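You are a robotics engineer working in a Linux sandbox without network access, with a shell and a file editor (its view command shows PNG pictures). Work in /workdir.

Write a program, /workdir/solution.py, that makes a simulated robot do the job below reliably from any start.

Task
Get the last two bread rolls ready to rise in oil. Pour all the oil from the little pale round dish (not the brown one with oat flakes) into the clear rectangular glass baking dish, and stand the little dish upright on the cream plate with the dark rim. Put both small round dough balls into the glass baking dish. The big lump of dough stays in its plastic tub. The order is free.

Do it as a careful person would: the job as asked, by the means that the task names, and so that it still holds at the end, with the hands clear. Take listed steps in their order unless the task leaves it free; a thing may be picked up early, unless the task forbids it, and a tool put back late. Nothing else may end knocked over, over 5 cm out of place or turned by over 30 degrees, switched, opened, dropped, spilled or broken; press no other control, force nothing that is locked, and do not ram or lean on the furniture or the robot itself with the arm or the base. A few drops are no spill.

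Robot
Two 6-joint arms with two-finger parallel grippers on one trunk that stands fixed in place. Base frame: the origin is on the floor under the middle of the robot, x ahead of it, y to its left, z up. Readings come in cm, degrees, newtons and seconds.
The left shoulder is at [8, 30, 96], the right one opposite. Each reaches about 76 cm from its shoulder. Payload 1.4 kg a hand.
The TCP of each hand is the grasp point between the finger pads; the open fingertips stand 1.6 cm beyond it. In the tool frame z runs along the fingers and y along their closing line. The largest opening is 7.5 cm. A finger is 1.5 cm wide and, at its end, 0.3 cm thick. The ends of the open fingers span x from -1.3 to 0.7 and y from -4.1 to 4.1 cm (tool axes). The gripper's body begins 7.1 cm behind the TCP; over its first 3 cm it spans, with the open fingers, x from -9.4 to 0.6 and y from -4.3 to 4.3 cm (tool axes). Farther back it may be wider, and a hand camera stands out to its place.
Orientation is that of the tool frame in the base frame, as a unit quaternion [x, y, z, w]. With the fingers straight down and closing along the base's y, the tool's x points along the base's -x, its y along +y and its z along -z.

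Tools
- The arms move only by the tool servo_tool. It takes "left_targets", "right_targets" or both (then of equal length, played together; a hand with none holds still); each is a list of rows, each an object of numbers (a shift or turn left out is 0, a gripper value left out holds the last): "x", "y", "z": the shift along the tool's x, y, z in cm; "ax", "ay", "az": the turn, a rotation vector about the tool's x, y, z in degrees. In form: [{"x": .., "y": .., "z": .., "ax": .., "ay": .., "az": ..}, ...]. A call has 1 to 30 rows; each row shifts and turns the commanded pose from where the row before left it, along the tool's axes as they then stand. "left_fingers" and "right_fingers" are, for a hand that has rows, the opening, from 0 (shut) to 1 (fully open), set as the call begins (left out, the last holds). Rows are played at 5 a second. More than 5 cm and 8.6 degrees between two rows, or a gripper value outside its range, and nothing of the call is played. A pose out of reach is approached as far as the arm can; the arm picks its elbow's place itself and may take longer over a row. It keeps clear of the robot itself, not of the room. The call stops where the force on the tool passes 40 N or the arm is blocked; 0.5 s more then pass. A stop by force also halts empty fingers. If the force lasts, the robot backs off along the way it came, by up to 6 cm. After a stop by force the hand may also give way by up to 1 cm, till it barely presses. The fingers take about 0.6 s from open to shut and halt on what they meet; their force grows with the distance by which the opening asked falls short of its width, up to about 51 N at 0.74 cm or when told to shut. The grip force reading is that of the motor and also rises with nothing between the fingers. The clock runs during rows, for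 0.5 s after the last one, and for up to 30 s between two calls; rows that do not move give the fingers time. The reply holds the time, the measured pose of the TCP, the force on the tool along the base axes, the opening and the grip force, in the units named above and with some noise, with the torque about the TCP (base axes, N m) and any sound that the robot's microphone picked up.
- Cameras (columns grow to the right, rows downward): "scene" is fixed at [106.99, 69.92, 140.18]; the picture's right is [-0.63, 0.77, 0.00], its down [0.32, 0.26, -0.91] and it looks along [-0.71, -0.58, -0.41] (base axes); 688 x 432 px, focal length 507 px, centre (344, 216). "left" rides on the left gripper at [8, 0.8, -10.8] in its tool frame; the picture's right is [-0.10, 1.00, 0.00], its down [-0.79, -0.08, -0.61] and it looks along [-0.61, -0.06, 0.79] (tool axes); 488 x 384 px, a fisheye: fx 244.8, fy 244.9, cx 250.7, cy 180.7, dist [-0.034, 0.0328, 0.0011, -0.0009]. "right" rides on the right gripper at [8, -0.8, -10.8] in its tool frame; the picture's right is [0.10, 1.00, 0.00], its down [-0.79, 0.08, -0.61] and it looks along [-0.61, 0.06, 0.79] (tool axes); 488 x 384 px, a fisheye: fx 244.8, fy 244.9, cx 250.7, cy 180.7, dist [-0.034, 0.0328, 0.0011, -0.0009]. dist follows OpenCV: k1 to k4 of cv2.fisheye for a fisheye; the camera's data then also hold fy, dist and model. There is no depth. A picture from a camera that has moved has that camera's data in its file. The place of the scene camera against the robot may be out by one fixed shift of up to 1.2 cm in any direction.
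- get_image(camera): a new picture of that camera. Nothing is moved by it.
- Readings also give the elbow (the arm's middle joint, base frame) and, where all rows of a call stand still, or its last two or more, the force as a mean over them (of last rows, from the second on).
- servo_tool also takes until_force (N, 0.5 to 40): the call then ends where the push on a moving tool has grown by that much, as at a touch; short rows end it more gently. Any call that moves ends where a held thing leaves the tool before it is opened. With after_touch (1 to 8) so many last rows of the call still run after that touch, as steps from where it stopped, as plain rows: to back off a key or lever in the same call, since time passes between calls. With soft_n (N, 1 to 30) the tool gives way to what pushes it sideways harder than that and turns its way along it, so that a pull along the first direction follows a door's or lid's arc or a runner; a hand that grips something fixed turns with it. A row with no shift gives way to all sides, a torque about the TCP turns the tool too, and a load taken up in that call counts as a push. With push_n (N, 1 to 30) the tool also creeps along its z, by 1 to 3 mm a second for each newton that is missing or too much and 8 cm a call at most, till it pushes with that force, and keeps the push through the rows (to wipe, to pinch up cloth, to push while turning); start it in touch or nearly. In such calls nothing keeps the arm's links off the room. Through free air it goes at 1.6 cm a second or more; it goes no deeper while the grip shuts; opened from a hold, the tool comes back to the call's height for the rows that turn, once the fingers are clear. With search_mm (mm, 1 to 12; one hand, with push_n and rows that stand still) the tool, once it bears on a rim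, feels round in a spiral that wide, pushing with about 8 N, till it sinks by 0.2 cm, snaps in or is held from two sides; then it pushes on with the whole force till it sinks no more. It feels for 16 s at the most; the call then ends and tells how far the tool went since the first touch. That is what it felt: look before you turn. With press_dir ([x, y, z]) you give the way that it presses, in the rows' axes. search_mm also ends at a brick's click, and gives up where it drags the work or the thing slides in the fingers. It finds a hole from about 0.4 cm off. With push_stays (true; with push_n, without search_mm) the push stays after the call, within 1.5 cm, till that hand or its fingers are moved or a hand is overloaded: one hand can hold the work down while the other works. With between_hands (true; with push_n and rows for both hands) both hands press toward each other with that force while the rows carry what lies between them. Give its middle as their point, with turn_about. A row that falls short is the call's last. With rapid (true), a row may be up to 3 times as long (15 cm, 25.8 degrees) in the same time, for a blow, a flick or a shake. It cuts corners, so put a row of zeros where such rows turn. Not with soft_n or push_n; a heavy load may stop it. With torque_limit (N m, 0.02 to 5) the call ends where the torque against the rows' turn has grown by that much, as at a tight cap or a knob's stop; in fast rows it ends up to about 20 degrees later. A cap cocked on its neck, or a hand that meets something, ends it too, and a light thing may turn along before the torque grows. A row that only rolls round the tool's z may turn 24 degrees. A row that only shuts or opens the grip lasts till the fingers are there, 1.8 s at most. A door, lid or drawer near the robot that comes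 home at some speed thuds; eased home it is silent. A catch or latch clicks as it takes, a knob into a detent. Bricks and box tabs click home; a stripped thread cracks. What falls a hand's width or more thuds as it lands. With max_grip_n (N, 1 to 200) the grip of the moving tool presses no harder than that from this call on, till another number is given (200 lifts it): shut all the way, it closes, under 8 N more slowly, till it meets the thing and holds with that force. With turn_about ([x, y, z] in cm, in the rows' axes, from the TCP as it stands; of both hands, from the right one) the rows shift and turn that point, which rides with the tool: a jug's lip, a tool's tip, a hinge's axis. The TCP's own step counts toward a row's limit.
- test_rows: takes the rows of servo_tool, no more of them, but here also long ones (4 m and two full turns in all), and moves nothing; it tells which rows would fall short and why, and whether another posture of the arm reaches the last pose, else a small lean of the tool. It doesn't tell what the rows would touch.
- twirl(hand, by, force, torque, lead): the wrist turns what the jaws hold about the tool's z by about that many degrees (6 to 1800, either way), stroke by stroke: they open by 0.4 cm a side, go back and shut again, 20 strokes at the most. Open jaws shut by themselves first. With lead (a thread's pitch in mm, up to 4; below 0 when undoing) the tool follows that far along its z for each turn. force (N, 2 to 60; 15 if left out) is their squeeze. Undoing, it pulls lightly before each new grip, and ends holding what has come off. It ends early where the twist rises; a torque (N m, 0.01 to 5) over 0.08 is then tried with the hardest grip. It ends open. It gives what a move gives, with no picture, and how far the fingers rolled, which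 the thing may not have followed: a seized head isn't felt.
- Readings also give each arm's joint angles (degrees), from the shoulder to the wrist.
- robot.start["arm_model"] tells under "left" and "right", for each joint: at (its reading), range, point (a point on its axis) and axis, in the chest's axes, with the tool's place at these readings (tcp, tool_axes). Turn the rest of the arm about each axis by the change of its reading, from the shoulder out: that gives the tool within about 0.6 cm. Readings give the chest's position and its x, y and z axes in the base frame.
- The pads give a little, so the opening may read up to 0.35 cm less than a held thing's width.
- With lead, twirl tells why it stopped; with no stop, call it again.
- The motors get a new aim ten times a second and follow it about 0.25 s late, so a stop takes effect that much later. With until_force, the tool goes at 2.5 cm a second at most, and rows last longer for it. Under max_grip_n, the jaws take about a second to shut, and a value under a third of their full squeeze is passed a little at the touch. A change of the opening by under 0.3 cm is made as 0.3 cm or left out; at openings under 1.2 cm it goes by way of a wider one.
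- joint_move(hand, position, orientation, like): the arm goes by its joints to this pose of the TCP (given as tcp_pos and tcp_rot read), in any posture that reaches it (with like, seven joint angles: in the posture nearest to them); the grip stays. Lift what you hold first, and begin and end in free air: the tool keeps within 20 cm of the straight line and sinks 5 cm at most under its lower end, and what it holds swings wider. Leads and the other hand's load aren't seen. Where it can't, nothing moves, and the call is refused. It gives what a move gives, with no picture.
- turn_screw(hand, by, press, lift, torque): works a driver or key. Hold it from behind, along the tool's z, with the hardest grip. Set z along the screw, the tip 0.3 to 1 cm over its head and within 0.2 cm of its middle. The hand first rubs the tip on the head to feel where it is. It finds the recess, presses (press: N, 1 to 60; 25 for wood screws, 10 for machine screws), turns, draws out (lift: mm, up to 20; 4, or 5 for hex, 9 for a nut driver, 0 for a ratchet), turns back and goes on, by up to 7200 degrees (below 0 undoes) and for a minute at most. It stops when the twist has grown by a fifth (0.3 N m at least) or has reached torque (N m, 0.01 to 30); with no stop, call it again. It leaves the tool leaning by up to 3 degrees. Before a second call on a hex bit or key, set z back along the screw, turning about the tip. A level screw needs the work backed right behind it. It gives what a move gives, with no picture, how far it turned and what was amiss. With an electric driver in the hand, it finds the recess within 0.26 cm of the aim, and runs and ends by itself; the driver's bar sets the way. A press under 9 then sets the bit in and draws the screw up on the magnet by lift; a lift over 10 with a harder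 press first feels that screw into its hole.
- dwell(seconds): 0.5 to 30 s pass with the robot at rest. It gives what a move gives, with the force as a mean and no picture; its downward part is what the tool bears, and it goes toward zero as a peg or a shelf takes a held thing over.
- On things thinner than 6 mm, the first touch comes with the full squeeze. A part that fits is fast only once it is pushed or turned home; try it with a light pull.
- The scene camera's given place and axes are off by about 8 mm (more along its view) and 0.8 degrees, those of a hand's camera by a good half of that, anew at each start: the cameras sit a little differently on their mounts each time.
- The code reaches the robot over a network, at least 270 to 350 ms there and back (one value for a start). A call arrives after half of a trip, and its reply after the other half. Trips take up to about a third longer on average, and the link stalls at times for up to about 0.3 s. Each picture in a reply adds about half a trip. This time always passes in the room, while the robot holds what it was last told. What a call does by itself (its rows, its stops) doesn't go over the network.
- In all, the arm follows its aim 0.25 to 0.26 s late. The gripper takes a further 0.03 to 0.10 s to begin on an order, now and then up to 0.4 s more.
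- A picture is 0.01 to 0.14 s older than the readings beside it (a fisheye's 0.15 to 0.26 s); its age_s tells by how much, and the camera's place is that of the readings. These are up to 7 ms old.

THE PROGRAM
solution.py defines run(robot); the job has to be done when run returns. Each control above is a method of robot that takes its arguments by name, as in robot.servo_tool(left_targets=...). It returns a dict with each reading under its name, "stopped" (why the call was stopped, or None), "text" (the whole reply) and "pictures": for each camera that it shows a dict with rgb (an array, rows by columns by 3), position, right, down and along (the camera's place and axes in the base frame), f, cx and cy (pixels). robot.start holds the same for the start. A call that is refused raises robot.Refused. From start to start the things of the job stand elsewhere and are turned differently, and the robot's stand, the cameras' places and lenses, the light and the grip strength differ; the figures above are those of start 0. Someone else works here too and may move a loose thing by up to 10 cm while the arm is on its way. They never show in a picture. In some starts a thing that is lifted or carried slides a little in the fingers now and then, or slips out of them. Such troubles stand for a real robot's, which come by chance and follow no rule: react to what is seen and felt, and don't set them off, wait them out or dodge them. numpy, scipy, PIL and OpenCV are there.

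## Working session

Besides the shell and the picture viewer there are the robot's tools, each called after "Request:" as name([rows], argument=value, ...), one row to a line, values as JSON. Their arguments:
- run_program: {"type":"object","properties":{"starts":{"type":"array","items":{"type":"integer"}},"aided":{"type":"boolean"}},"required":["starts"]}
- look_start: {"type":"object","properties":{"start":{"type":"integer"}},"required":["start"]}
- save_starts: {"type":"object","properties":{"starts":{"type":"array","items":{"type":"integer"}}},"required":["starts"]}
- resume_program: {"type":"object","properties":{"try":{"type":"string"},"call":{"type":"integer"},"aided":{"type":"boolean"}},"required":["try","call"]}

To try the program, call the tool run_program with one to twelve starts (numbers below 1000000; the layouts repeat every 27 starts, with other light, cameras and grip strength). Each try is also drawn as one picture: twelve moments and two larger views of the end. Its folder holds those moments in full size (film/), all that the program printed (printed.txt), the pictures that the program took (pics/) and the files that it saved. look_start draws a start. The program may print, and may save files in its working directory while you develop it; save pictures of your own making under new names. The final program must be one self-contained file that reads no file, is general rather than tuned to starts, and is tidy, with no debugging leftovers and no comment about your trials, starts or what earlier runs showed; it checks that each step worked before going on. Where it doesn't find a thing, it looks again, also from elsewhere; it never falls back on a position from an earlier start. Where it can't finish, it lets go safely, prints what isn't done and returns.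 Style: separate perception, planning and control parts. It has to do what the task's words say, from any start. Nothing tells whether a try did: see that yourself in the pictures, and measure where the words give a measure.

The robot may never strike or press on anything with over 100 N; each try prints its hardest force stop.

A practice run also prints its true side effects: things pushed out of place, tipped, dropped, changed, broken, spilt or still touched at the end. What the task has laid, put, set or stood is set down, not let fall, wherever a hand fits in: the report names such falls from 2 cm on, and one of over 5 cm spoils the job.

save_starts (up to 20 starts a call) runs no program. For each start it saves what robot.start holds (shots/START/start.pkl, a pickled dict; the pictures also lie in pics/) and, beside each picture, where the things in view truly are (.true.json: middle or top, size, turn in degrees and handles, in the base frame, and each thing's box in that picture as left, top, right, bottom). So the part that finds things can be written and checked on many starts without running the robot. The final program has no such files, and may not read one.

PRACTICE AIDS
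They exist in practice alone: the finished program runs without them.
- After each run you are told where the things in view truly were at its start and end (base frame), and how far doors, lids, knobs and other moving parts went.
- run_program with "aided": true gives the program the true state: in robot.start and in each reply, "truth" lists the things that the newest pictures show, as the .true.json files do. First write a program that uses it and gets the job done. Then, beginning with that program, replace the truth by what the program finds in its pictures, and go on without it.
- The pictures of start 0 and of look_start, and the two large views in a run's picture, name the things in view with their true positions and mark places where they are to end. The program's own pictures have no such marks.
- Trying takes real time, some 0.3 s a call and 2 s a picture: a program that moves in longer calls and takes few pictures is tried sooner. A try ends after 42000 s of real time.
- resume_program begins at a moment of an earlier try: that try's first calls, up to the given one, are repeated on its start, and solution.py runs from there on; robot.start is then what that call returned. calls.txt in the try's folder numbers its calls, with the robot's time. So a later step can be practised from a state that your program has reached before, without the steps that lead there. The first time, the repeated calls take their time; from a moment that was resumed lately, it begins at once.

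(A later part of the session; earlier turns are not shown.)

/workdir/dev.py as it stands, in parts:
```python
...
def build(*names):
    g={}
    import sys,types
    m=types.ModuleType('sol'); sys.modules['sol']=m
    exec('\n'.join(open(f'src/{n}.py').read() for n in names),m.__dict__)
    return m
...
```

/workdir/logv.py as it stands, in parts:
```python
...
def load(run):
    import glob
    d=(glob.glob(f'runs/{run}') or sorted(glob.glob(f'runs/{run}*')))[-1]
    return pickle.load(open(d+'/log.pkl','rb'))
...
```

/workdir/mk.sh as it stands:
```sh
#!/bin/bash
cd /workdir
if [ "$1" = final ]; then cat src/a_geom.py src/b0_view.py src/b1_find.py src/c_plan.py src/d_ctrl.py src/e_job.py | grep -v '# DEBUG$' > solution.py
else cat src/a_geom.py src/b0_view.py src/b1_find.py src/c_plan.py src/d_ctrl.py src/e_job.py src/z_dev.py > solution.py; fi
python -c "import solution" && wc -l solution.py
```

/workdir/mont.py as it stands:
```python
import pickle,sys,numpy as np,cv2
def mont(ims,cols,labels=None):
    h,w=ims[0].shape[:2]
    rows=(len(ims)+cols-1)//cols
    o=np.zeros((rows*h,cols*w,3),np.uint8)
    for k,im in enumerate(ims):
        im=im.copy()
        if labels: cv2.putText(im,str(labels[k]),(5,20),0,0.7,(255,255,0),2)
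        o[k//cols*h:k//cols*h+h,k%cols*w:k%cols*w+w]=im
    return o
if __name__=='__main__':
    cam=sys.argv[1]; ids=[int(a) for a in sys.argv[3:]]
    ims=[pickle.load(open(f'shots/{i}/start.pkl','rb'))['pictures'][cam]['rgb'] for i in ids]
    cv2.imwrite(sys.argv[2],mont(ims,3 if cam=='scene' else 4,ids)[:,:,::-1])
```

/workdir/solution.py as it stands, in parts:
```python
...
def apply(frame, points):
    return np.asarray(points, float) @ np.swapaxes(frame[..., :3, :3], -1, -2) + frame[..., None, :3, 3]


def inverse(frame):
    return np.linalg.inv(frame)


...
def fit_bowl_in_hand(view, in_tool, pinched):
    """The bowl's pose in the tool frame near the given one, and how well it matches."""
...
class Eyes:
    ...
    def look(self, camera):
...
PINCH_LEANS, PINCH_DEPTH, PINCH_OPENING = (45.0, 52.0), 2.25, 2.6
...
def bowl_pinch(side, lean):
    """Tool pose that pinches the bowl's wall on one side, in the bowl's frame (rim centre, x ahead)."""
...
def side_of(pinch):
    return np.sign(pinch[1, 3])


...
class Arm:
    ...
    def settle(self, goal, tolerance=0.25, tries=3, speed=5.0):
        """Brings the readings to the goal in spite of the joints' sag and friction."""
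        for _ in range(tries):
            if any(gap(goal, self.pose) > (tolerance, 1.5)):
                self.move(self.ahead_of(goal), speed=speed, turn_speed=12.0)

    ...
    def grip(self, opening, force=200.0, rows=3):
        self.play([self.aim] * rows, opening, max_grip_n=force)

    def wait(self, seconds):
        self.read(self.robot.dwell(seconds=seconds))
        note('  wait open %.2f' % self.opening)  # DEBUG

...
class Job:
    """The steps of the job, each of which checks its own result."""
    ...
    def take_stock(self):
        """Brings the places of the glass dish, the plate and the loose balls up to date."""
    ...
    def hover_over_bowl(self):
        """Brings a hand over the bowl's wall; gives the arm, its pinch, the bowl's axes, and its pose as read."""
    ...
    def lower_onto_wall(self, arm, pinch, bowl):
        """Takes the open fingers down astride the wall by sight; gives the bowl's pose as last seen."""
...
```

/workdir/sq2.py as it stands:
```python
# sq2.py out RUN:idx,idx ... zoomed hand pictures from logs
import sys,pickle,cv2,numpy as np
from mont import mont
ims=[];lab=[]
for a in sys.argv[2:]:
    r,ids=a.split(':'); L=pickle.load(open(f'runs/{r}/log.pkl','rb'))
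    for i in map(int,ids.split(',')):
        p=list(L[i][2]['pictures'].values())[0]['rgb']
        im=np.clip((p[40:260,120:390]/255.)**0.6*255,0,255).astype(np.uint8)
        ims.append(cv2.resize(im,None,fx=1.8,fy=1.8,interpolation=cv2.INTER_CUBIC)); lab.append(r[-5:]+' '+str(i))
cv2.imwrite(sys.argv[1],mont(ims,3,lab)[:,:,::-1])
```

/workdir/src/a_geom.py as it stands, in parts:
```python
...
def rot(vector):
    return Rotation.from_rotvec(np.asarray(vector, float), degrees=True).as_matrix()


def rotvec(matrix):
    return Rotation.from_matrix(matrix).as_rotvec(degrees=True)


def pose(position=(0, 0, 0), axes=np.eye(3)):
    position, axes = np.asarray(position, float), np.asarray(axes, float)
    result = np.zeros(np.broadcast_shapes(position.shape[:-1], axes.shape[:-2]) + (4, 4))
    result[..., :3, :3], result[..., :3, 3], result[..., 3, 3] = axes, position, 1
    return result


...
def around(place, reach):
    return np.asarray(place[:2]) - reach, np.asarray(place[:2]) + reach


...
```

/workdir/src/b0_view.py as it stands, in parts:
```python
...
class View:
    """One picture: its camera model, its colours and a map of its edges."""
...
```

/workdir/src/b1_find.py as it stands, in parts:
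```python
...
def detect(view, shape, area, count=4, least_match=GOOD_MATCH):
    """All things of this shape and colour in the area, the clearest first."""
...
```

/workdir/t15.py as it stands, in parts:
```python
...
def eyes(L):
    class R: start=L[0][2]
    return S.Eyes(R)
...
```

View /workdir/v/a.png

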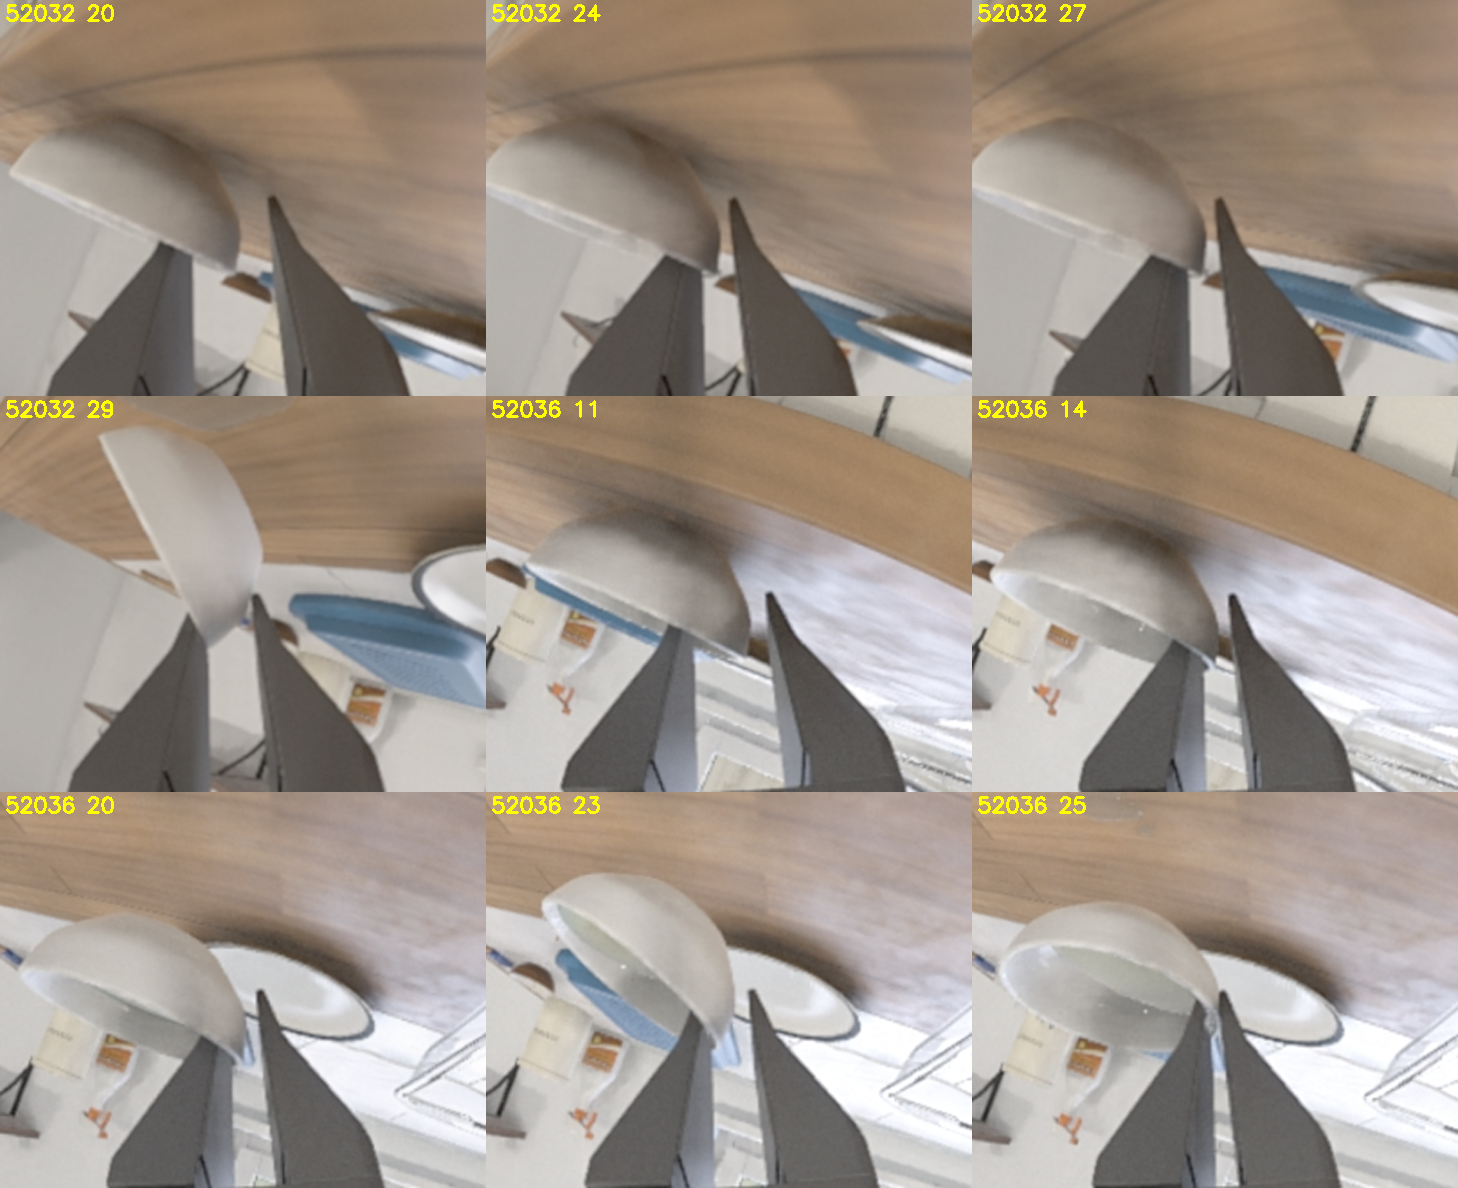

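```bash
cd /workdir; cat > sl2.py <<'E'
# unordered openings / force losses while anything is held
import sys,pickle,glob,numpy as np
for d in sorted(glob.glob('runs/0*')):
    if int(d[5:8])<12: continue
    try: L=pickle.load(open(d+'/log.pkl','rb'))
    except Exception: continue
    hand=None; out=[]
    for i,(n,k,o) in enumerate(L):
        for h in ('left','right'):
            if h+'_fingers' in k:
                if k[h+'_fingers']==0 and k.get('max_grip_n',200)>10: hand=h; kind='bowl'
                elif k.get('max_grip_n',200)<10 and k[h+'_fingers']<0.5: hand=h; kind='ball'
                elif h==hand: hand=None
                if hand==h: w=o[h+'_gripper_width']; t0=o['time_s']; z0=o[h+'_tcp_pos'][2]; g=o[h+'_grasp_force']; z=z0
        if hand and hand+'_gripper_width' in o and n!='get_image':
            w2=o[hand+'_gripper_width']; g2=o[hand+'_grasp_force']; z2=o[hand+'_tcp_pos'][2]
            if w2-w>0.08 or (kind=='bowl' and g2<0.5*g and w2>0.1) or 'left the tool' in (o.get('stopped') or ''): out.append('%s #%d %s dt%.0f dz%.1f>%.1f w%.2f>%.2f g%.1f>%.1f %s'%(kind,i,k.get('tag','')[-14:],o['time_s']-t0,z-z0,z2-z0,w,w2,g,g2,(o.get('stopped') or '')[11:17]))
            w=w2; g=g2; z=z2
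    if out: print(d[5:],' | '.join(out))
E
python sl2.py; python sq2.py v/a.png 036_start41014:23,26,28,32,35,38; grep -l "spil" runs/*/printed.txt | head
```

```text
012_start0 ball #90 ck_ball.settle dt3 dz0.0>0.9 w4.21>3.28 g0.3>0.7 row 7  | ball #126 ck_ball.settle dt4 dz2.7>1.7 w3.31>3.31 g0.9>0.0 row 2  | ball #166 ck_ball.settle dt2 dz0.0>1.3 w3.82>3.31 g1.1>0.0 row 4  | ball #199 ck_ball.settle dt2 dz0.0>1.0 w3.90>3.20 g1.3>0.0 row 6 
013_start17 ball #79 alls.pick_ball dt4 dz0.0>1.8 w3.72>3.34 g0.4>1.2 row 7 
014_start11 ball #126 n_glass.travel dt5 dz1.3>1.3 w3.74>3.34 g0.6>1.5 row 1 
014_start17 ball #80 n_glass.travel dt5 dz1.9>2.7 w3.62>3.24 g0.0>0.9 row 3 
014_start3 ball #87 n_glass.travel dt4 dz1.6>1.6 w3.78>3.41 g0.8>1.2 row 1 
014_start5 ball #87 alls.pick_ball dt2 dz0.0>0.1 w4.00>3.35 g0.4>1.0 row 3  | ball #122 n_glass.travel dt6 dz1.5>4.7 w3.55>3.45 g0.6>0.0 row 5 
015_start44 ball #89 n_glass.travel dt12 dz1.8>7.9 w3.25>2.86 g0.9>1.1 row 19 | ball #129 n_glass.settle dt16 dz9.0>3.7 w3.90>2.91 g1.0>0.2 row 7 
018_start61 bowl #29 pour.travel dt13 dz8.5>9.2 w0.65>0.00 g54.8>37.6 row 11
018_start63 bowl #27 ck_bowl.settle dt8 dz1.9>9.7 w0.21>0.00 g50.9>36.1 row 12
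018_start77 bowl #31 pour.travel dt13 dz8.4>8.9 w0.82>0.00 g51.6>36.5 row 14
019_start77 bowl #44 n_plate.travel dt50 dz7.7>8.9 w0.70>0.23 g34.4>9.8 
020_start25 ball #39 do_oil.pour dt40 dz13.5>8.0 w1.01>0.00 g5.6>41.5 row 20
020_start31 ball #27 ck_bowl.settle dt8 dz2.1>8.5 w1.02>1.62 g22.5>8.9  | ball #30 pour.travel dt16 dz8.5>9.0 w1.62>0.00 g8.9>32.5 row 23
020_start61 ball #36 do_oil.pour dt38 dz15.5>11.8 w0.95>0.00 g3.8>42.0 row 13
027_start250313 bowl #30 pour.travel dt14 dz8.1>8.9 w0.34>0.00 g51.5>37.4 row 11 | bowl #62 pour.travel dt13 dz8.4>8.2 w0.38>0.00 g52.2>37.9 row 9 
036_start41014 bowl #25 ck_bowl.settle dt4 dz0.1>0.6 w0.97>1.10 g53.3>0.3  | ball #93 n_glass.travel dt10 dz1.4>1.5 w3.63>2.99 g0.3>1.8 row 1 
036_start41020 ball #79 alls.pick_ball dt6 dz0.0>1.7 w3.74>3.04 g0.9>0.1 row 7 
039_start41012 ball #37 _drop.grip dt0 dz0.0>0.0 w2.34>2.34 g1.6>1.6 row 3 
039_start41013 ball #69 _drop.grip dt0 dz0.0>0.0 w3.17>3.17 g2.0>2.0 row 3 
039_start41015 ball #42 _drop.grip dt0 dz0.0>0.0 w3.06>3.06 g2.4>2.4 row 3  | ball #68 _p.pick_ball dt5 dz0.0>0.1 w2.75>2.35 g0.7>1.1 row 1 
039_start41017 ball #68 _drop.grip dt0 dz0.0>0.0 w2.90>2.90 g1.3>1.3 row 2  | ball #75 park.travel dt12 dz6.7>17.0 w2.53>2.44 g1.3>0.2 row 19
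039_start41018 ball #37 _drop.grip dt0 dz0.0>0.0 w3.30>3.30 g0.4>0.4 row 1 
039_start41020 ball #35 _drop.grip dt0 dz0.0>0.0 w2.99>2.99 g2.0>2.0 row 3 
039_start41021 ball #66 _drop.grip dt0 dz0.0>0.0 w3.20>3.20 g0.9>0.9 row 6 
040_start41015 ball #66 _drop.grip dt0 dz0.0>0.0 w3.08>3.08 g2.2>2.2 row 3 
040_start41017 ball #63 _drop.grip dt0 dz0.0>0.0 w2.87>2.87 g2.9>2.9 row 4  | ball #69 n_glass.settle dt8 dz6.8>6.7 w2.49>2.44 g0.6>0.2 row 1 
040_start41019 ball #66 _drop.grip dt0 dz0.0>0.0 w2.96>2.96 g2.2>2.2 row 6  | ball #69 n_glass.travel dt5 dz0.0>7.1 w3.00>2.48 g0.6>0.0 row 16
040_start41022 ball #36 _drop.grip dt0 dz0.0>0.0 w3.01>3.01 g1.8>1.8 row 1 
040_start688880 ball #33 _drop.grip dt0 dz0.0>0.0 w2.98>2.98 g1.3>1.3 row 2  | ball #36 n_glass.travel dt3 dz0.0>3.9 w2.64>2.23 g0.6>0.4 row 5 
051_start52001 ball #37 _drop.grip dt0 dz0.0>0.0 w2.99>2.99 g1.6>1.6 row 1 
051_start52003 ball #70 _drop.grip dt0 dz0.0>0.0 w3.26>3.26 g0.2>0.2 row 5  | ball #107 n_glass.travel dt14 dz1.8>8.0 w3.46>2.37 g0.5>0.1 row 13
051_start52005 ball #36 _drop.grip dt0 dz0.0>0.0 w3.28>3.28 g0.3>0.3 row 1 
051_start52009 ball #66 _drop.grip dt0 dz0.0>0.0 w3.19>3.19 g0.8>0.8 row 2 
051_start52010 ball #65 _drop.grip dt0 dz0.0>0.0 w3.12>3.12 g2.2>2.2 row 3 
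051_start52022 ball #86 _drop.grip dt0 dz0.0>0.0 w3.25>3.25 g0.0>0.0 row 3  | ball #116 _p.pick_ball dt7 dz-0.0>1.3 w4.21>2.37 g1.4>0.3 row 7  | ball #120 n_glass.travel dt10 dz1.5>1.5 w2.34>2.34 g1.0>0.0 row 1 
051_start52023 ball #70 _drop.grip dt0 dz0.0>0.0 w3.30>3.30 g0.5>0.5 row 5  | ball #97 _p.pick_ball dt6 dz-0.2>2.0 w3.66>2.24 g0.6>0.0 row 7  | ball #129 _p.pick_ball dt6 dz0.0>1.9 w3.89>2.21 g0.5>1.1 row 7  | ball #130 recover.wait dt8 dz1.9>1.9 w2.21>2.51 g1.1>0.1  | ball #136 n_glass.settle dt19 dz8.8>0.9 w2.18>2.48 g0.1>0.1 
054_start52032 bowl #28 ck_bowl.settle dt8 dz2.0>8.8 w1.03>1.57 g57.9>58.5 
```

View /workdir/v/a.png

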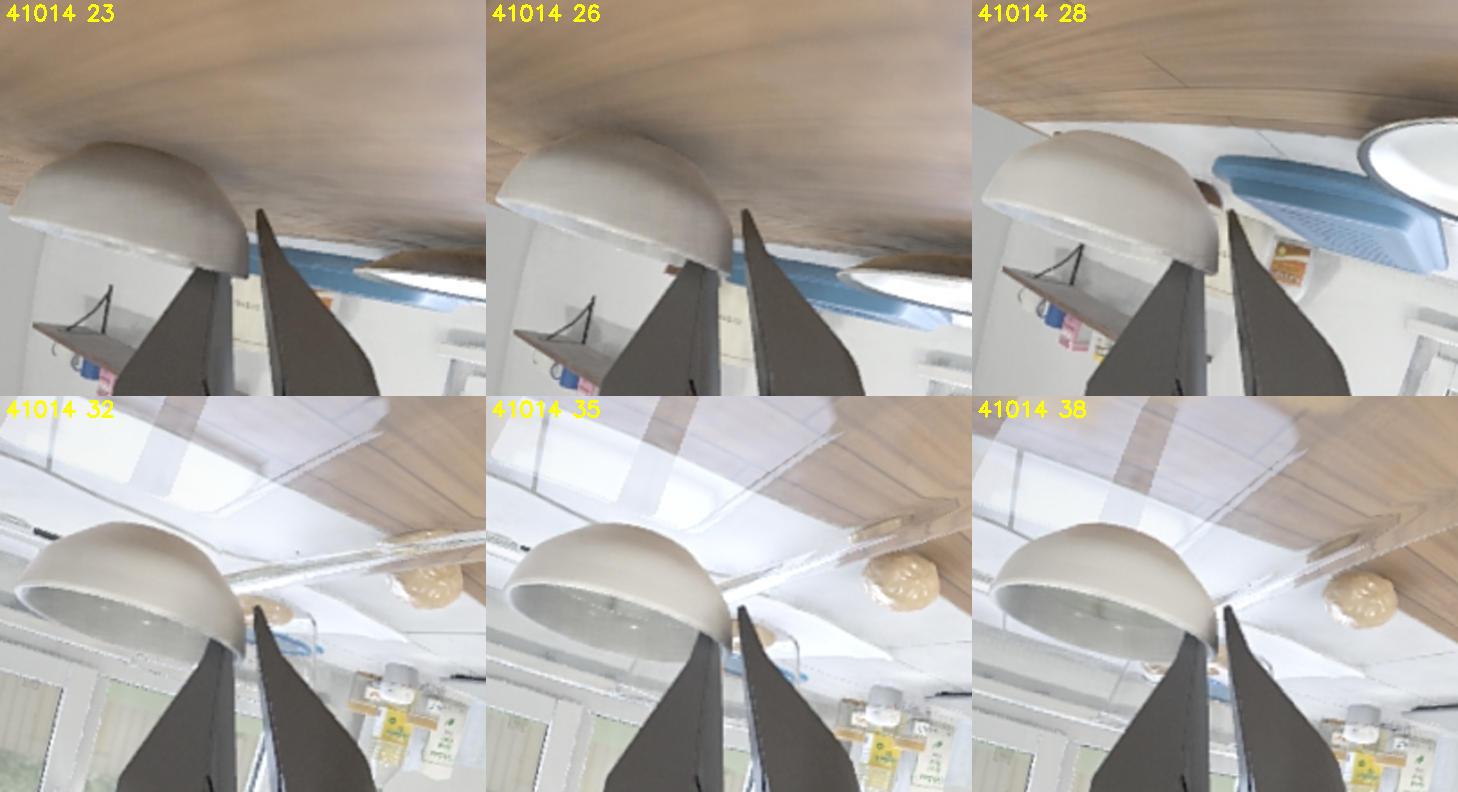

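```bash
cd /workdir; ./mk.sh >/dev/null; cat >> solution.py <<'F'
def _run(robot):
    global BOWL_SLOPE, PINCH_DEPTH
    job = Job(robot); w = job.world
    T = {t['name']: t for t in robot.start['truth']}
    w.plate = np.array([*T['side plate']['centre'][:2], 0]); w.bowl = np.array([*T['oil dish']['centre'][:2], 0]); job.take_stock()
    arm, pinch, level, bowl = job.hover_over_bowl(); side = side_of(pinch)
    for BOWL_SLOPE in (14, 5, -4, 24):
        for PINCH_DEPTH in (2.3, 1.8, 1.3, 0.8):
            pinch = bowl_pinch(side, 45)
            if PINCH_DEPTH == 2.3:
                standing = job.lower_onto_wall(arm, pinch, bowl); bowl[:3, 3] = standing[:3, 3]
            else:
                arm.settle(bowl @ pinch, 0.15, 3)
            arm.grip(0.0, 4.0, rows=4); arm.wait(1.0)
            view = job.eyes.look(arm.hand)
            it, m = fit_bowl_in_hand(view, inverse(view.tool) @ bowl, False)
            t = inverse(it); h = arm.opening / 2
            tips = apply(t, [[-0.15, -h, 1.6], [-0.15, h, 1.6]]); rz = sorted((round(float(np.hypot(*p[:2])), 2), round(float(p[2]), 2)) for p in tips)
            tr = [x for x in robot.log[-1][2]['truth'] if x['name'] == 'oil dish'][0]
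            print(BOWL_SLOPE, PINCH_DEPTH, '#%d open %.2f match %.2f slope %.0f tips' % (len(robot.log) - 1, arm.opening, m, np.degrees(np.arcsin(-side * t[2, 1]))), rz, 'tilt', tr['tilt'])
            bowl[:2, 3] = (view.tool @ it)[:2, 3]
            arm.grip(PINCH_OPENING, rows=2)
F
python -c "import solution"
```

```text
(no output)
```

Request:
run_program(starts=[52025], aided=true)

```text
start 52025: the program crashed; ended at 138 s after 87 calls; force stops 0; side effects: oil dish is still touched; picture: runs/055_start52025/film.png
truly, at the start (base frame, cm): oil dish middle [45.2, -2.5, 91.5], turned 5.0 degrees; glass baking dish middle [54.9, 24.7, 92.7], turned 2.0 degrees; side plate middle [62.0, 0.0, 90.9], turned -90.0 degrees; dough ball middle [60.9, 46.1, 91.5]; glass dish top [54.9, 24.7, 90.5], turned 2.0 degrees; dough ball middle [48.0, 45.9, 91.5]; right bench cupboard drawer middle [60.0, -25.0, 77.9], slid to 0.0 (shut 0.0, open 47.5)
truly, at the end (base frame, cm): oil dish middle [45.3, -1.3, 91.5], turned 0.0 degrees; glass baking dish middle [54.9, 24.7, 92.7], turned 2.0 degrees; side plate middle [62.0, 0.0, 90.9], turned -90.0 degrees; dough ball middle [60.9, 46.1, 91.5]; glass dish top [54.9, 24.7, 90.5], turned 2.0 degrees; dough ball middle [48.0, 45.9, 91.5]; right bench cupboard drawer middle [60.0, -25.0, 77.9], slid to 0.0 (shut 0.0, open 47.5); middle bench cupboard drawer middle [60.0, 35.0, 77.9], slid to 0.0 (shut 0.0, open 47.5)
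truly, parts that move: right bench cupboard drawer slides from 0 (shut) to 475 (open) mm: 0 at the start, 0 to 0 on the way, 0 at the end; middle bench cupboard drawer slides from 0 (shut) to 475 (open) mm: 0 at the start, 0 to 0 on the way, 0 at the end
14 2.3 #15 open 1.17 match 0.64 slope 15 tips [(3.1, -1.66), (4.19, -1.96)] tilt 0
14 1.8 #22 open 1.08 match 0.52 slope 15 tips [(3.19, -1.41), (4.23, -1.69)] tilt 0
14 1.3 #29 open 0.48 match 0.62 slope 12 tips [(3.65, -0.6), (4.11, -0.7)] tilt 3
14 0.8 #35 open 0.46 match 0.65 slope 14 tips [(3.65, -0.54), (4.09, -0.65)] tilt 0
5 2.3 #49 open 1.31 match 0.61 slope 6 tips [(3.04, -1.67), (4.29, -1.8)] tilt 0
5 1.8 #56 open 1.24 match 0.60 slope 6 tips [(2.97, -1.68), (4.19, -1.79)] tilt 0
5 1.3 #63 open 1.01 match 0.59 slope 5 tips [(3.23, -1.24), (4.21, -1.34)] tilt 1
5 0.8 #70 open 0.46 match 0.61 slope 5 tips [(3.7, -0.56), (4.15, -0.6)] tilt 0
-4 2.3 #83 open 1.45 match 0.57 slope -3 tips [(3.08, -1.66), (4.42, -1.57)] tilt 0
Traceback (most recent call last):
  File "solution.py", line 1431, in run
    _run(robot)
    ~~~~^^^^^^^
  File "solution.py", line 1449, in _run
    arm.settle(bowl @ pinch, 0.15, 3)
    ~~~~~~~~~~^^^^^^^^^^^^^^^^^^^^^^^
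  File "solution.py", line 927, in settle
    self.move(self.ahead_of(goal), speed=speed, turn_speed=12.0)
    ~~~~~~~~~^^^^^^^^^^^^^^^^^^^^^^^^^^^^^^^^^^^^^^^^^^^^^^^^^^^
  File "solution.py", line 907, in move
    self.play(within_reach(self.kinematics, eased_path([self.aim, *waypoints], speed, turn_speed)), **options)
    ~~~~~~~~~^^^^^^^^^^^^^^^^^^^^^^^^^^^^^^^^^^^^^^^^^^^^^^^^^^^^^^^^^^^^^^^^^^^^^^^^^^^^^^^^^^^^^^^^^^^^^^^^^
  File "solution.py", line 904, in play
    raise Mishap(reply["stopped"] or f"the {self.hand} hand fell short of its goal")
<run_path>.Mishap: the left hand fell short of its goal
```

```bash
cd /workdir; ls runs/052_start52030/pics | grep -v json | sed -n 28,75p | tr '\n' ' '; sed -n 75,135p runs/052_start52030/calls.txt | awk '{printf "%s:%s:%s ",$1,$2,substr($4,1,1)}'; echo; cat src/b0_view.py | sed -n 1,125p; grep -l "resum\|Job.__new__" *.py *.sh | head
```

```text
059_scene.png 076_right.png 079_scene.png 080_scene.png 081_scene.png 083_left.png 084_scene.png 086_left.png 087_scene.png 090_left.png 099_left.png 108_scene.png 112_left.png 113_scene.png 114_scene.png 115_scene.png 117_left.png 118_scene.png 120_left.png 121_scene.png 124_left.png 134_left.png 144_left.png 151_scene.png 156_left.png 157_scene.png 158_scene.png 160_left.png 162_left.png 163_scene.png 166_right.png 170_left.png 172_left.png 176_right.png 179_left.png 181_left.png 185_right.png 188_left.png 190_scene.png 191_scene.png 193_left.png 195_left.png 196_scene.png 199_right.png 202_left.png 205_left.png 208_right.png 212_left.png 75:168.6:s 76:170.0:s 77:171.5:s 78:172.9:s 79:174.4:s 80:176.0:s 81:177.6:s 82:178.1:g 83:181.8:s 84:183.7:d 85:185.5:d 86:187.8:s 87:189.7:d 88:195.2:s 89:195.5:g 90:199.1:s 91:200.6:s 92:203.2:s 93:203.5:g 94:204.3:g 95:205.3:g 96:206.7:g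 97:211.0:s 98:211.4:g 99:212.7:g 100:215.7:s 101:216.1:g 102:216.8:g 103:219.4:s 104:220.7:s 105:221.0:g 106:223.6:s 107:225.1:s 108:226.5:s 109:228.0:s 110:229.5:s 111:231.0:s 112:232.5:s 113:234.4:s 114:234.7:g 115:237.5:s 116:239.6:s 117:241.0:s 118:242.5:s 119:244.0:s 120:245.5:s 121:247.0:s 122:248.7:s 123:249.1:g 124:252.5:s 125:254.3:d 126:256.6:s 127:258.5:d 128:263.7:s 129:264.1:g 130:267.6:s 131:269.0:s 132:270.5:s 133:272.9:s 134:273.3:g 135:274.2:g 


# =========================================== Perception ===========================================


class View:
    """One picture: its camera model, its colours and a map of its edges."""

    def __init__(self, picture):
        axes = np.column_stack([picture["right"], picture["down"], picture["along"]])
        self.frame = pose(picture["position"], rot(rotvec(axes)))
        self.focal = np.array([picture["f"], picture.get("fy", picture["f"])])
        self.centre = np.array([picture["cx"], picture["cy"]]) - 0.5
        self.fisheye = picture.get("dist")
        self.hand = self.tool = None
        self.rgb = picture["rgb"]
        self.lab = cv2.cvtColor(self.rgb.astype(np.float32) / 255, cv2.COLOR_RGB2Lab)
        self.white = np.median(self.lab[self.lab[..., 0] >= np.percentile(self.lab[..., 0], 70)], 0)
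        self.edges, self.blurred = thin_edges(self.lab), {}

    def project(self, points):
        local = (points - self.frame[:3, 3]) @ self.frame[:3, :3]
        radius = np.hypot(local[..., 0], local[..., 1]) + 1e-9
        if self.fisheye is None:
            scale = 1 / np.maximum(local[..., 2], 1e-3)
        else:
            angle = np.minimum(np.arctan2(radius, local[..., 2]), 1.6)
            scale = angle * np.polyval([*self.fisheye[::-1], 1], angle ** 2) / radius
        return local[..., :2] * scale[..., None] * self.focal + self.centre

    def eye_in(self, frame):
        return (inverse(frame) @ self.frame)[..., :3, 3]

    def match(self, segments, blur):
        """How well edges run along each set of short 3D segments: 1 at best, 0 by chance."""
        if blur not in self.blurred:
            edges = cv2.GaussianBlur(self.edges, None, blur) * np.float32(blur * np.sqrt(2 * np.pi))
            edges /= np.maximum(1, np.linalg.norm(edges, axis=-1, keepdims=True))
            self.blurred[blur] = np.dstack([edges, np.ones_like(edges[..., 0])])
        ends = self.project(segments)
        x, y = np.moveaxis(ends[..., 1, :] - ends[..., 0, :], -1, 0)
        cosine, sine, in_view = np.moveaxis(sample(self.blurred[blur], ends.mean(-2)), -1, 0)
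        along = (cosine * (y * y - x * x) - sine * 2 * x * y) / (x * x + y * y + 1e-9)
        return along.mean(-1) / (0.4 + 0.6 * in_view.mean(-1))

    def colours(self, points):
        """Lightness (1 is white), chroma and hue at these points, freed of the picture's colour cast."""
        lab = sample(self.lab, self.project(points))
        lightness = lab[:, 0] / self.white[0]
        a, b = np.median(lab[:, 1:] - np.outer(lightness, self.white[1:]), 0)
        return lightness, np.hypot(a, b), np.degrees(np.arctan2(b, a))

    def glint(self, points):
        """How much lighter than their surroundings the brightest specks among these points are."""
        fine, coarse = (cv2.GaussianBlur(self.lab[..., 0] / self.white[0], None, blur) for blur in (0.7, 2.5))
        return np.percentile(sample(fine - coarse, self.project(points)), 99)


def sample(image, pixels):
    flat = pixels.reshape(-1, pixels.shape[-2], 2).astype(np.float32)
    parts = [cv2.remap(image, part, None, cv2.INTER_LINEAR) for part in np.array_split(flat, len(flat) // 30000 + 1)]
    return np.concatenate(parts).reshape(pixels.shape[:-1] + image.shape[2:])


def thin_edges(lab, faint=1.2):
    """One-pixel colour edges as doubled-angle vectors, nearly independent of contrast."""
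    smooth = cv2.GaussianBlur(lab * np.float32([1, 1.5, 1.5]), None, 0.9)
    dx, dy = (cv2.Sobel(smooth, -1, *order, scale=1 / 8) for order in ((1, 0), (0, 1)))
    doubled = (dx * dx - dy * dy + 2j * dx * dy).sum(-1)
    strength, angle = np.sqrt(np.abs(doubled)), np.angle(doubled)
    pixels = np.dstack(np.meshgrid(np.arange(lab.shape[1]), np.arange(lab.shape[0])))
    step = np.dstack([np.cos(angle / 2), np.sin(angle / 2)])
    crest = (strength >= sample(strength, pixels + step)) & (strength > sample(strength, pixels - step))
    weight = crest * strength ** 2 / (strength ** 2 + faint ** 2)
    return np.dstack([weight * np.cos(angle), weight * np.sin(angle)]).astype(np.float32)


def climb(score, guess, spread, blurs=(3.0, 2.0, 1.2), count=120, rounds=14):
    """Maximises score(batch of parameters, blur) by differential evolution, from coarse to fine."""
    random = np.random.default_rng(0)
    crowd = np.vstack([guess, guess + spread * random.standard_normal((count - 1, len(guess)))])
    for blur in blurs:
        values = score(crowd, blur)
        for _ in range(rounds):
            leaders = crowd[random.choice(np.argsort(-values)[:count // 6], count)]
            first, second = crowd[random.integers(count, size=(2, count))]
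            trials = crowd + random.uniform(0.3, 0.9, (count, 1)) * (leaders - crowd + first - second)
            results = score(trials, blur)
            better = results > values
            crowd[better], values[better] = trials[better], results[better]
    return crowd[np.argmax(values)], float(values.max())


def segments_of(points):
    return np.stack([points[:-1], points[1:]], 1)


def arc(radius, height, first=0.0, last=360.0, count=48):
    return segments_of(spin(np.linspace(first, last, count + 1)) @ np.array([radius, 0, height]))


def resampled(points, count, measure=None):
    steps = np.linalg.norm(np.diff(points if measure is None else measure, axis=0), axis=1)
    lengths = np.concatenate([[0], np.cumsum(steps)])
    wanted = np.linspace(0, lengths[-1], count + 1)
    return np.column_stack([np.interp(wanted, lengths, column) for column in points.T])


def placed(frames, segments):
    return apply(frames, segments.reshape(*segments.shape[:-3], -1, 3)).reshape(frames.shape[:-2] + segments.shape[-3:])


def silhouette(profile, eye, count):
    """Outline of a body of revolution with these (radius, height) rings, seen from the eye."""
    points = np.concatenate([spin(np.arange(0, 360, 4.0)) @ [radius, 0, z] for radius, z in resampled(profile, 12)])
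    across = unit(np.cross(UP, eye))
    seen = unit(points - eye) @ np.column_stack([across, np.cross(unit(eye), across)])
    hull = cv2.convexHull(seen.astype(np.float32), returnPoints=False)[:, 0]
    hull = np.append(hull, hull[0])
    return segments_of(resampled(points[hull], count, seen[hull]))


FINGER = np.array([[-4.1, 0, -3.5], [-0.87, 0, 1.39], [0.6, 0, 1.38], [0.6, 0.26, 1.38],
                   [0.44, 0.78, -0.91], [0.49, 2.2, -4.41], [0.9, 2.28, -6]])
PAD = np.array([-0.25, 0.0, 0.75])
```

```bash
cd /workdir; python - <<'E'
import cv2
from mont import mont
names=['108_scene','112_left','113_scene','151_scene','156_left','160_left','162_left','193_left','195_left']
ims=[]
for n in names:
    i=cv2.imread(f'runs/052_start52030/pics/{n}.png')
    ims.append(cv2.resize(i,(488,384)) if 'scene' in n else i)
cv2.imwrite('v/a.png',mont(ims,3,names))
E
cat runs/052_start52030/pics/160_left.json; echo; tail -25 runs/050*/solution.py
```

```text
{"position": [35.31, 27.69, 117.27], "right": [0.1835, 0.982, 0.0458], "down": [0.3794, -0.1137, 0.9182], "along": [0.9068, -0.1511, -0.3934], "f": 244.8, "cx": 250.7, "cy": 180.7, "fy": 244.9, "dist": [-0.034, 0.0328, 0.0011, -0.0009], "model": "fisheye", "age_s": 0.2}
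def run(robot):
    out=[]; r=robot.start; P=tool_pose(r,'left'); R=P[:3,:3]
    last=[r]
    def say(n,r): last[0]=r; out.append('%s x%.1f w%.2f z%.1f %s'%(n,r['left_tcp_pos'][0],r['left_gripper_width'],r['left_tcp_pos'][2],(r['stopped'] or '')[:60])); return r['stopped']
    def look():
        o=robot.get_image(camera='left'); T=tool_pose(last[0],'left'); p=T[:3,3]
        t=min([t for t in o['truth'] if t['name']=='dough ball'],key=lambda t:np.linalg.norm(t['centre']-p))
        out.append('ball %s'%((t['centre']-p)@T[:3,:3]))
    def rows(*shifts): return [dict(zip('xyz',map(float,np.array(s,float)@R))) for s in shifts]
    def go(n,*shifts,**k): return say(n,robot.servo_tool(left_targets=rows(*shifts),**k))
    Z=(0,0,0); look()
    go('up',*[(0,0,0.8)]*2); go('shift',*[(SHIFT/2,0,0)]*2); go('down',*[(0,0,-0.8)]*4); go('ease',*[(0,0,0.8)]*2); look()
    go('grip',Z,Z,Z,left_fingers=STOP/7.5,max_grip_n=FORCE); say('wait',robot.dwell(seconds=1.0)); look()
    go('lift',*[(0,0,0.4)]*5); say('wait',robot.dwell(seconds=1.0)); look()
    go('lift',*[(0,0,0.6)]*5); say('wait',robot.dwell(seconds=5.0)); look()
    for a in (2,4.8):
        if go('shake %s'%a,*[(0,0,a),(0,0,-a)]*4): break
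        look()
    else:
        for a in (10,):
            if go('shake %s'%a,*[(0,0,a),Z,(0,0,-a),Z]*3,rapid=True): break
            look()
        else:
            go('down',*[(0,0,-0.9)]*5); go('open',Z,Z,left_fingers=0.9); go('up',*[(0,0,2)]*3); look()
    print('; '.join(out))
```

View /workdir/v/a.png

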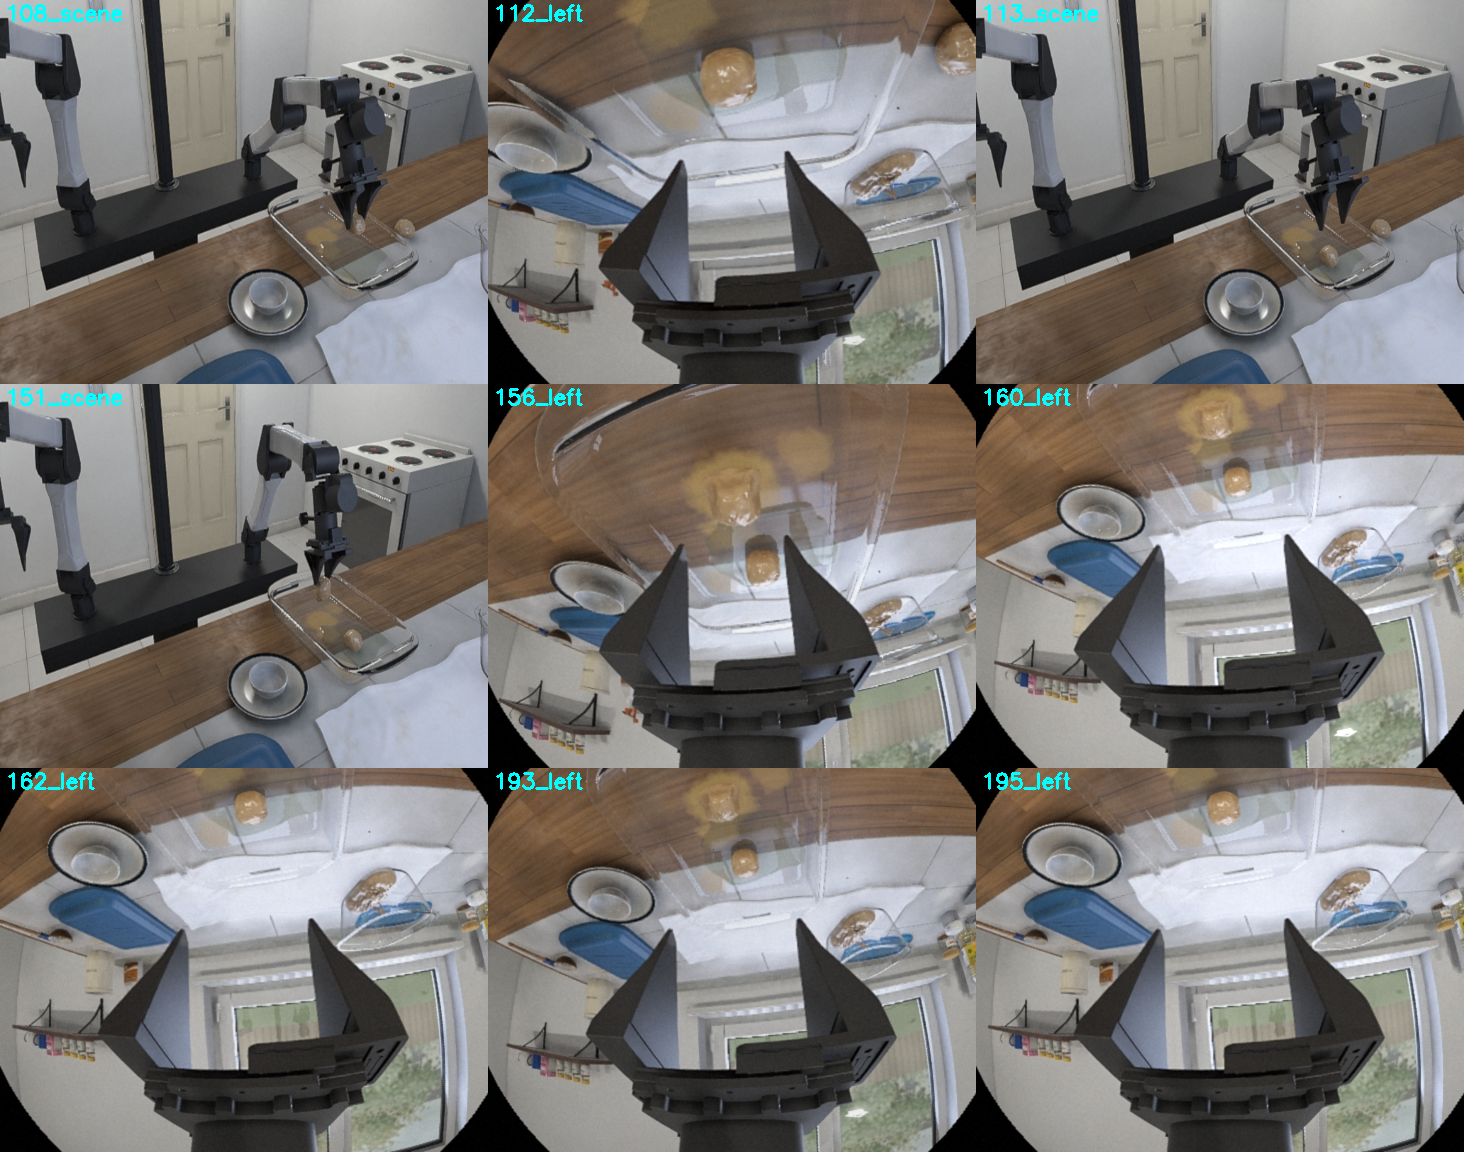

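```bash
cd /workdir; cat > t36.py <<'E'
from dev import *
import json
S=build('a_geom','b0_view','b1_find'); S.note=lambda *a: print('   ',*a) if a[0]=='detect' else None
d='runs/052_start52030/pics/'
def pic(n):
    p=json.load(open(d+n+'.json')); p['rgb']=cv2.imread(d+n+'.png')[:,:,::-1].copy(); return p
from scipy.spatial.transform import Rotation
p0=pic('000_left'); given=S.pose([8,.8,-10.8],S.rot(S.rotvec(np.array([[-.1,1,0],[-.79,-.08,-.61],[-.61,-.06,.79]]).T)))
for n in ['156_left','157_scene','158_scene','160_left','163_scene','190_scene','191_scene','193_left','196_scene']:
    v=S.View(pic(n))
    if 'left' in n: v.hand='left'; v.tool=v.frame@S.inverse(given)
    print(n); S.detect(v,S.BALL,S.around(np.array([56,25.]),17),8,S.FAINT_MATCH)
    if n=='156_left': S.detect(v,S.BALL,S.around(np.array([50.3,25.]),4),3,S.FAINT_MATCH)
E
python t36.py | cut -c1-220; sed -n 60,140p src/a_geom.py
```

```text
156_left
    detect dough ball hand [('0.59*', [63.4, 25.2, 0.0]), ('0.59', [63.3, 25.3, 0.0]), ('0.59', [63.3, 25.2, 0.0]), ('0.56c', [57.5, 12.8, 0.0])] [-0.02 -0.04] [63.36 25.24 91.4 ]
    detect dough ball hand [('0.32', [48.6, 25.2, 0.0]), ('0.31', [50.6, 24.1, 0.0]), ('0.26c', [49.8, 23.0, 0.0])]
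157_scene
    detect dough ball scene [('0.81*', [63.0, 27.9, 0.0]), ('0.49c', [67.1, 22.4, 0.0]), ('0.49c', [67.8, 39.1, 0.0]), ('0.47*', [49.3, 29.4, 0.0])]
158_scene
    detect dough ball scene [('0.78*', [63.0, 27.9, 0.0]), ('0.48c', [67.8, 39.1, 0.0]), ('0.44c', [67.2, 22.4, 0.0]), ('0.44c', [61.5, 13.6, 0.0])]
160_left
    detect dough ball hand [('0.67*', [63.2, 25.4, 0.0]), ('0.67', [63.0, 25.4, 0.0]), ('0.56c', [66.6, 18.7, 0.0]), ('0.56c', [66.7, 18.7, 0.0])] [-0.05  0.02] [63.18 25.41 91.7 ]
163_scene
    detect dough ball scene [('0.80*', [63.0, 27.9, 0.0]), ('0.51c', [67.1, 21.4, 0.0]), ('0.47*', [48.9, 29.5, 0.0]), ('0.45c', [67.7, 38.9, 0.0])]
190_scene
    detect dough ball scene [('0.87*', [63.0, 27.9, 0.0]), ('0.47c', [67.8, 39.1, 0.0]), ('0.45*', [61.5, 13.6, 0.0]), ('0.44c', [67.1, 22.3, 0.0])]
191_scene
    detect dough ball scene [('0.83*', [63.0, 27.9, 0.0]), ('0.50*', [50.2, 28.5, 0.0]), ('0.47c', [67.1, 22.4, 0.0]), ('0.46c', [67.8, 39.1, 0.0])]
193_left
    detect dough ball hand [('0.66*', [62.8, 25.2, 0.0]), ('0.66', [63.0, 25.1, 0.0]), ('0.56c', [66.9, 18.6, 0.0]), ('0.56c', [66.6, 18.6, 0.0])] [0.04 0.02] [62.83 25.15 92.  ]
196_scene
    detect dough ball scene [('0.82*', [63.0, 27.9, 0.0]), ('0.50*', [50.2, 28.5, 0.0]), ('0.47c', [67.8, 39.1, 0.0]), ('0.46c', [67.0, 22.3, 0.0])]
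def distance(a, b):
    return float(np.hypot(a[0] - b[0], a[1] - b[1]))


def around(place, reach):
    return np.asarray(place[:2]) - reach, np.asarray(place[:2]) + reach


def in_work_area(place):
    return bool(np.all((place[:2] > WORK_AREA[0]) & (place[:2] < WORK_AREA[1])))


def tool_pose(readings, hand):
    return pose(readings[hand + "_tcp_pos"], Rotation.from_quat(readings[hand + "_tcp_rot"]).as_matrix())


def grid(*axes):
    return np.array(list(itertools.product(*axes)), float)


def spin(degrees):
    return rot(np.multiply.outer(degrees, UP))


def tool_axes(heading, tilt, roll=0.0):
    """Fingers down, tilted toward the heading and rolled about themselves."""
    angles = np.stack(np.broadcast_arrays(heading, 180 - np.asarray(tilt, float), roll), -1)
    return Rotation.from_euler("ZYZ", angles, degrees=True).as_matrix()


def rounded_box_distance(points, half, corner):
    q = np.abs(points) - (np.asarray(half) - corner)
    return np.linalg.norm(np.maximum(q, 0), axis=-1) + np.minimum(q.max(-1), 0) - corner


def glass_frame(glass):
    return pose([glass[0], glass[1], WORKTOP], rot([0, 0, glass[2]]))


def depth_in_glass(places, glass):
    """How far inside the glass dish's rim these places lie, seen from above."""
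    local = (np.asarray(places)[..., :2] - glass[:2]) @ rot([0, 0, glass[2]])[:2, :2]
    return -rounded_box_distance(local, GLASS_RIM, GLASS_CORNER)


@dataclass
class World:
    """Where the things were last seen: x and y, and for the glass dish also its turn."""
    bowl: np.ndarray = None
    plate: np.ndarray = None
    glass: np.ndarray = None
    loose_balls: list = field(default_factory=list)
    laid_balls: list = field(default_factory=list)

    @property
    def balls(self):
        return self.loose_balls + [apply(glass_frame(self.glass), [place])[0] for place in self.laid_balls]

    def in_glass(self, place):
        return depth_in_glass(place, self.glass) > -1.0

    def add_laid_ball(self, place):
        """Keeps a ball's place in the glass dish's own frame, as it moves with the dish."""
        local = apply(inverse(glass_frame(self.glass)), [[*place[:2], WORKTOP]])[0]
        if all(distance(other, local) > 4.5 for other in self.laid_balls):
            self.laid_balls.append(local)
```

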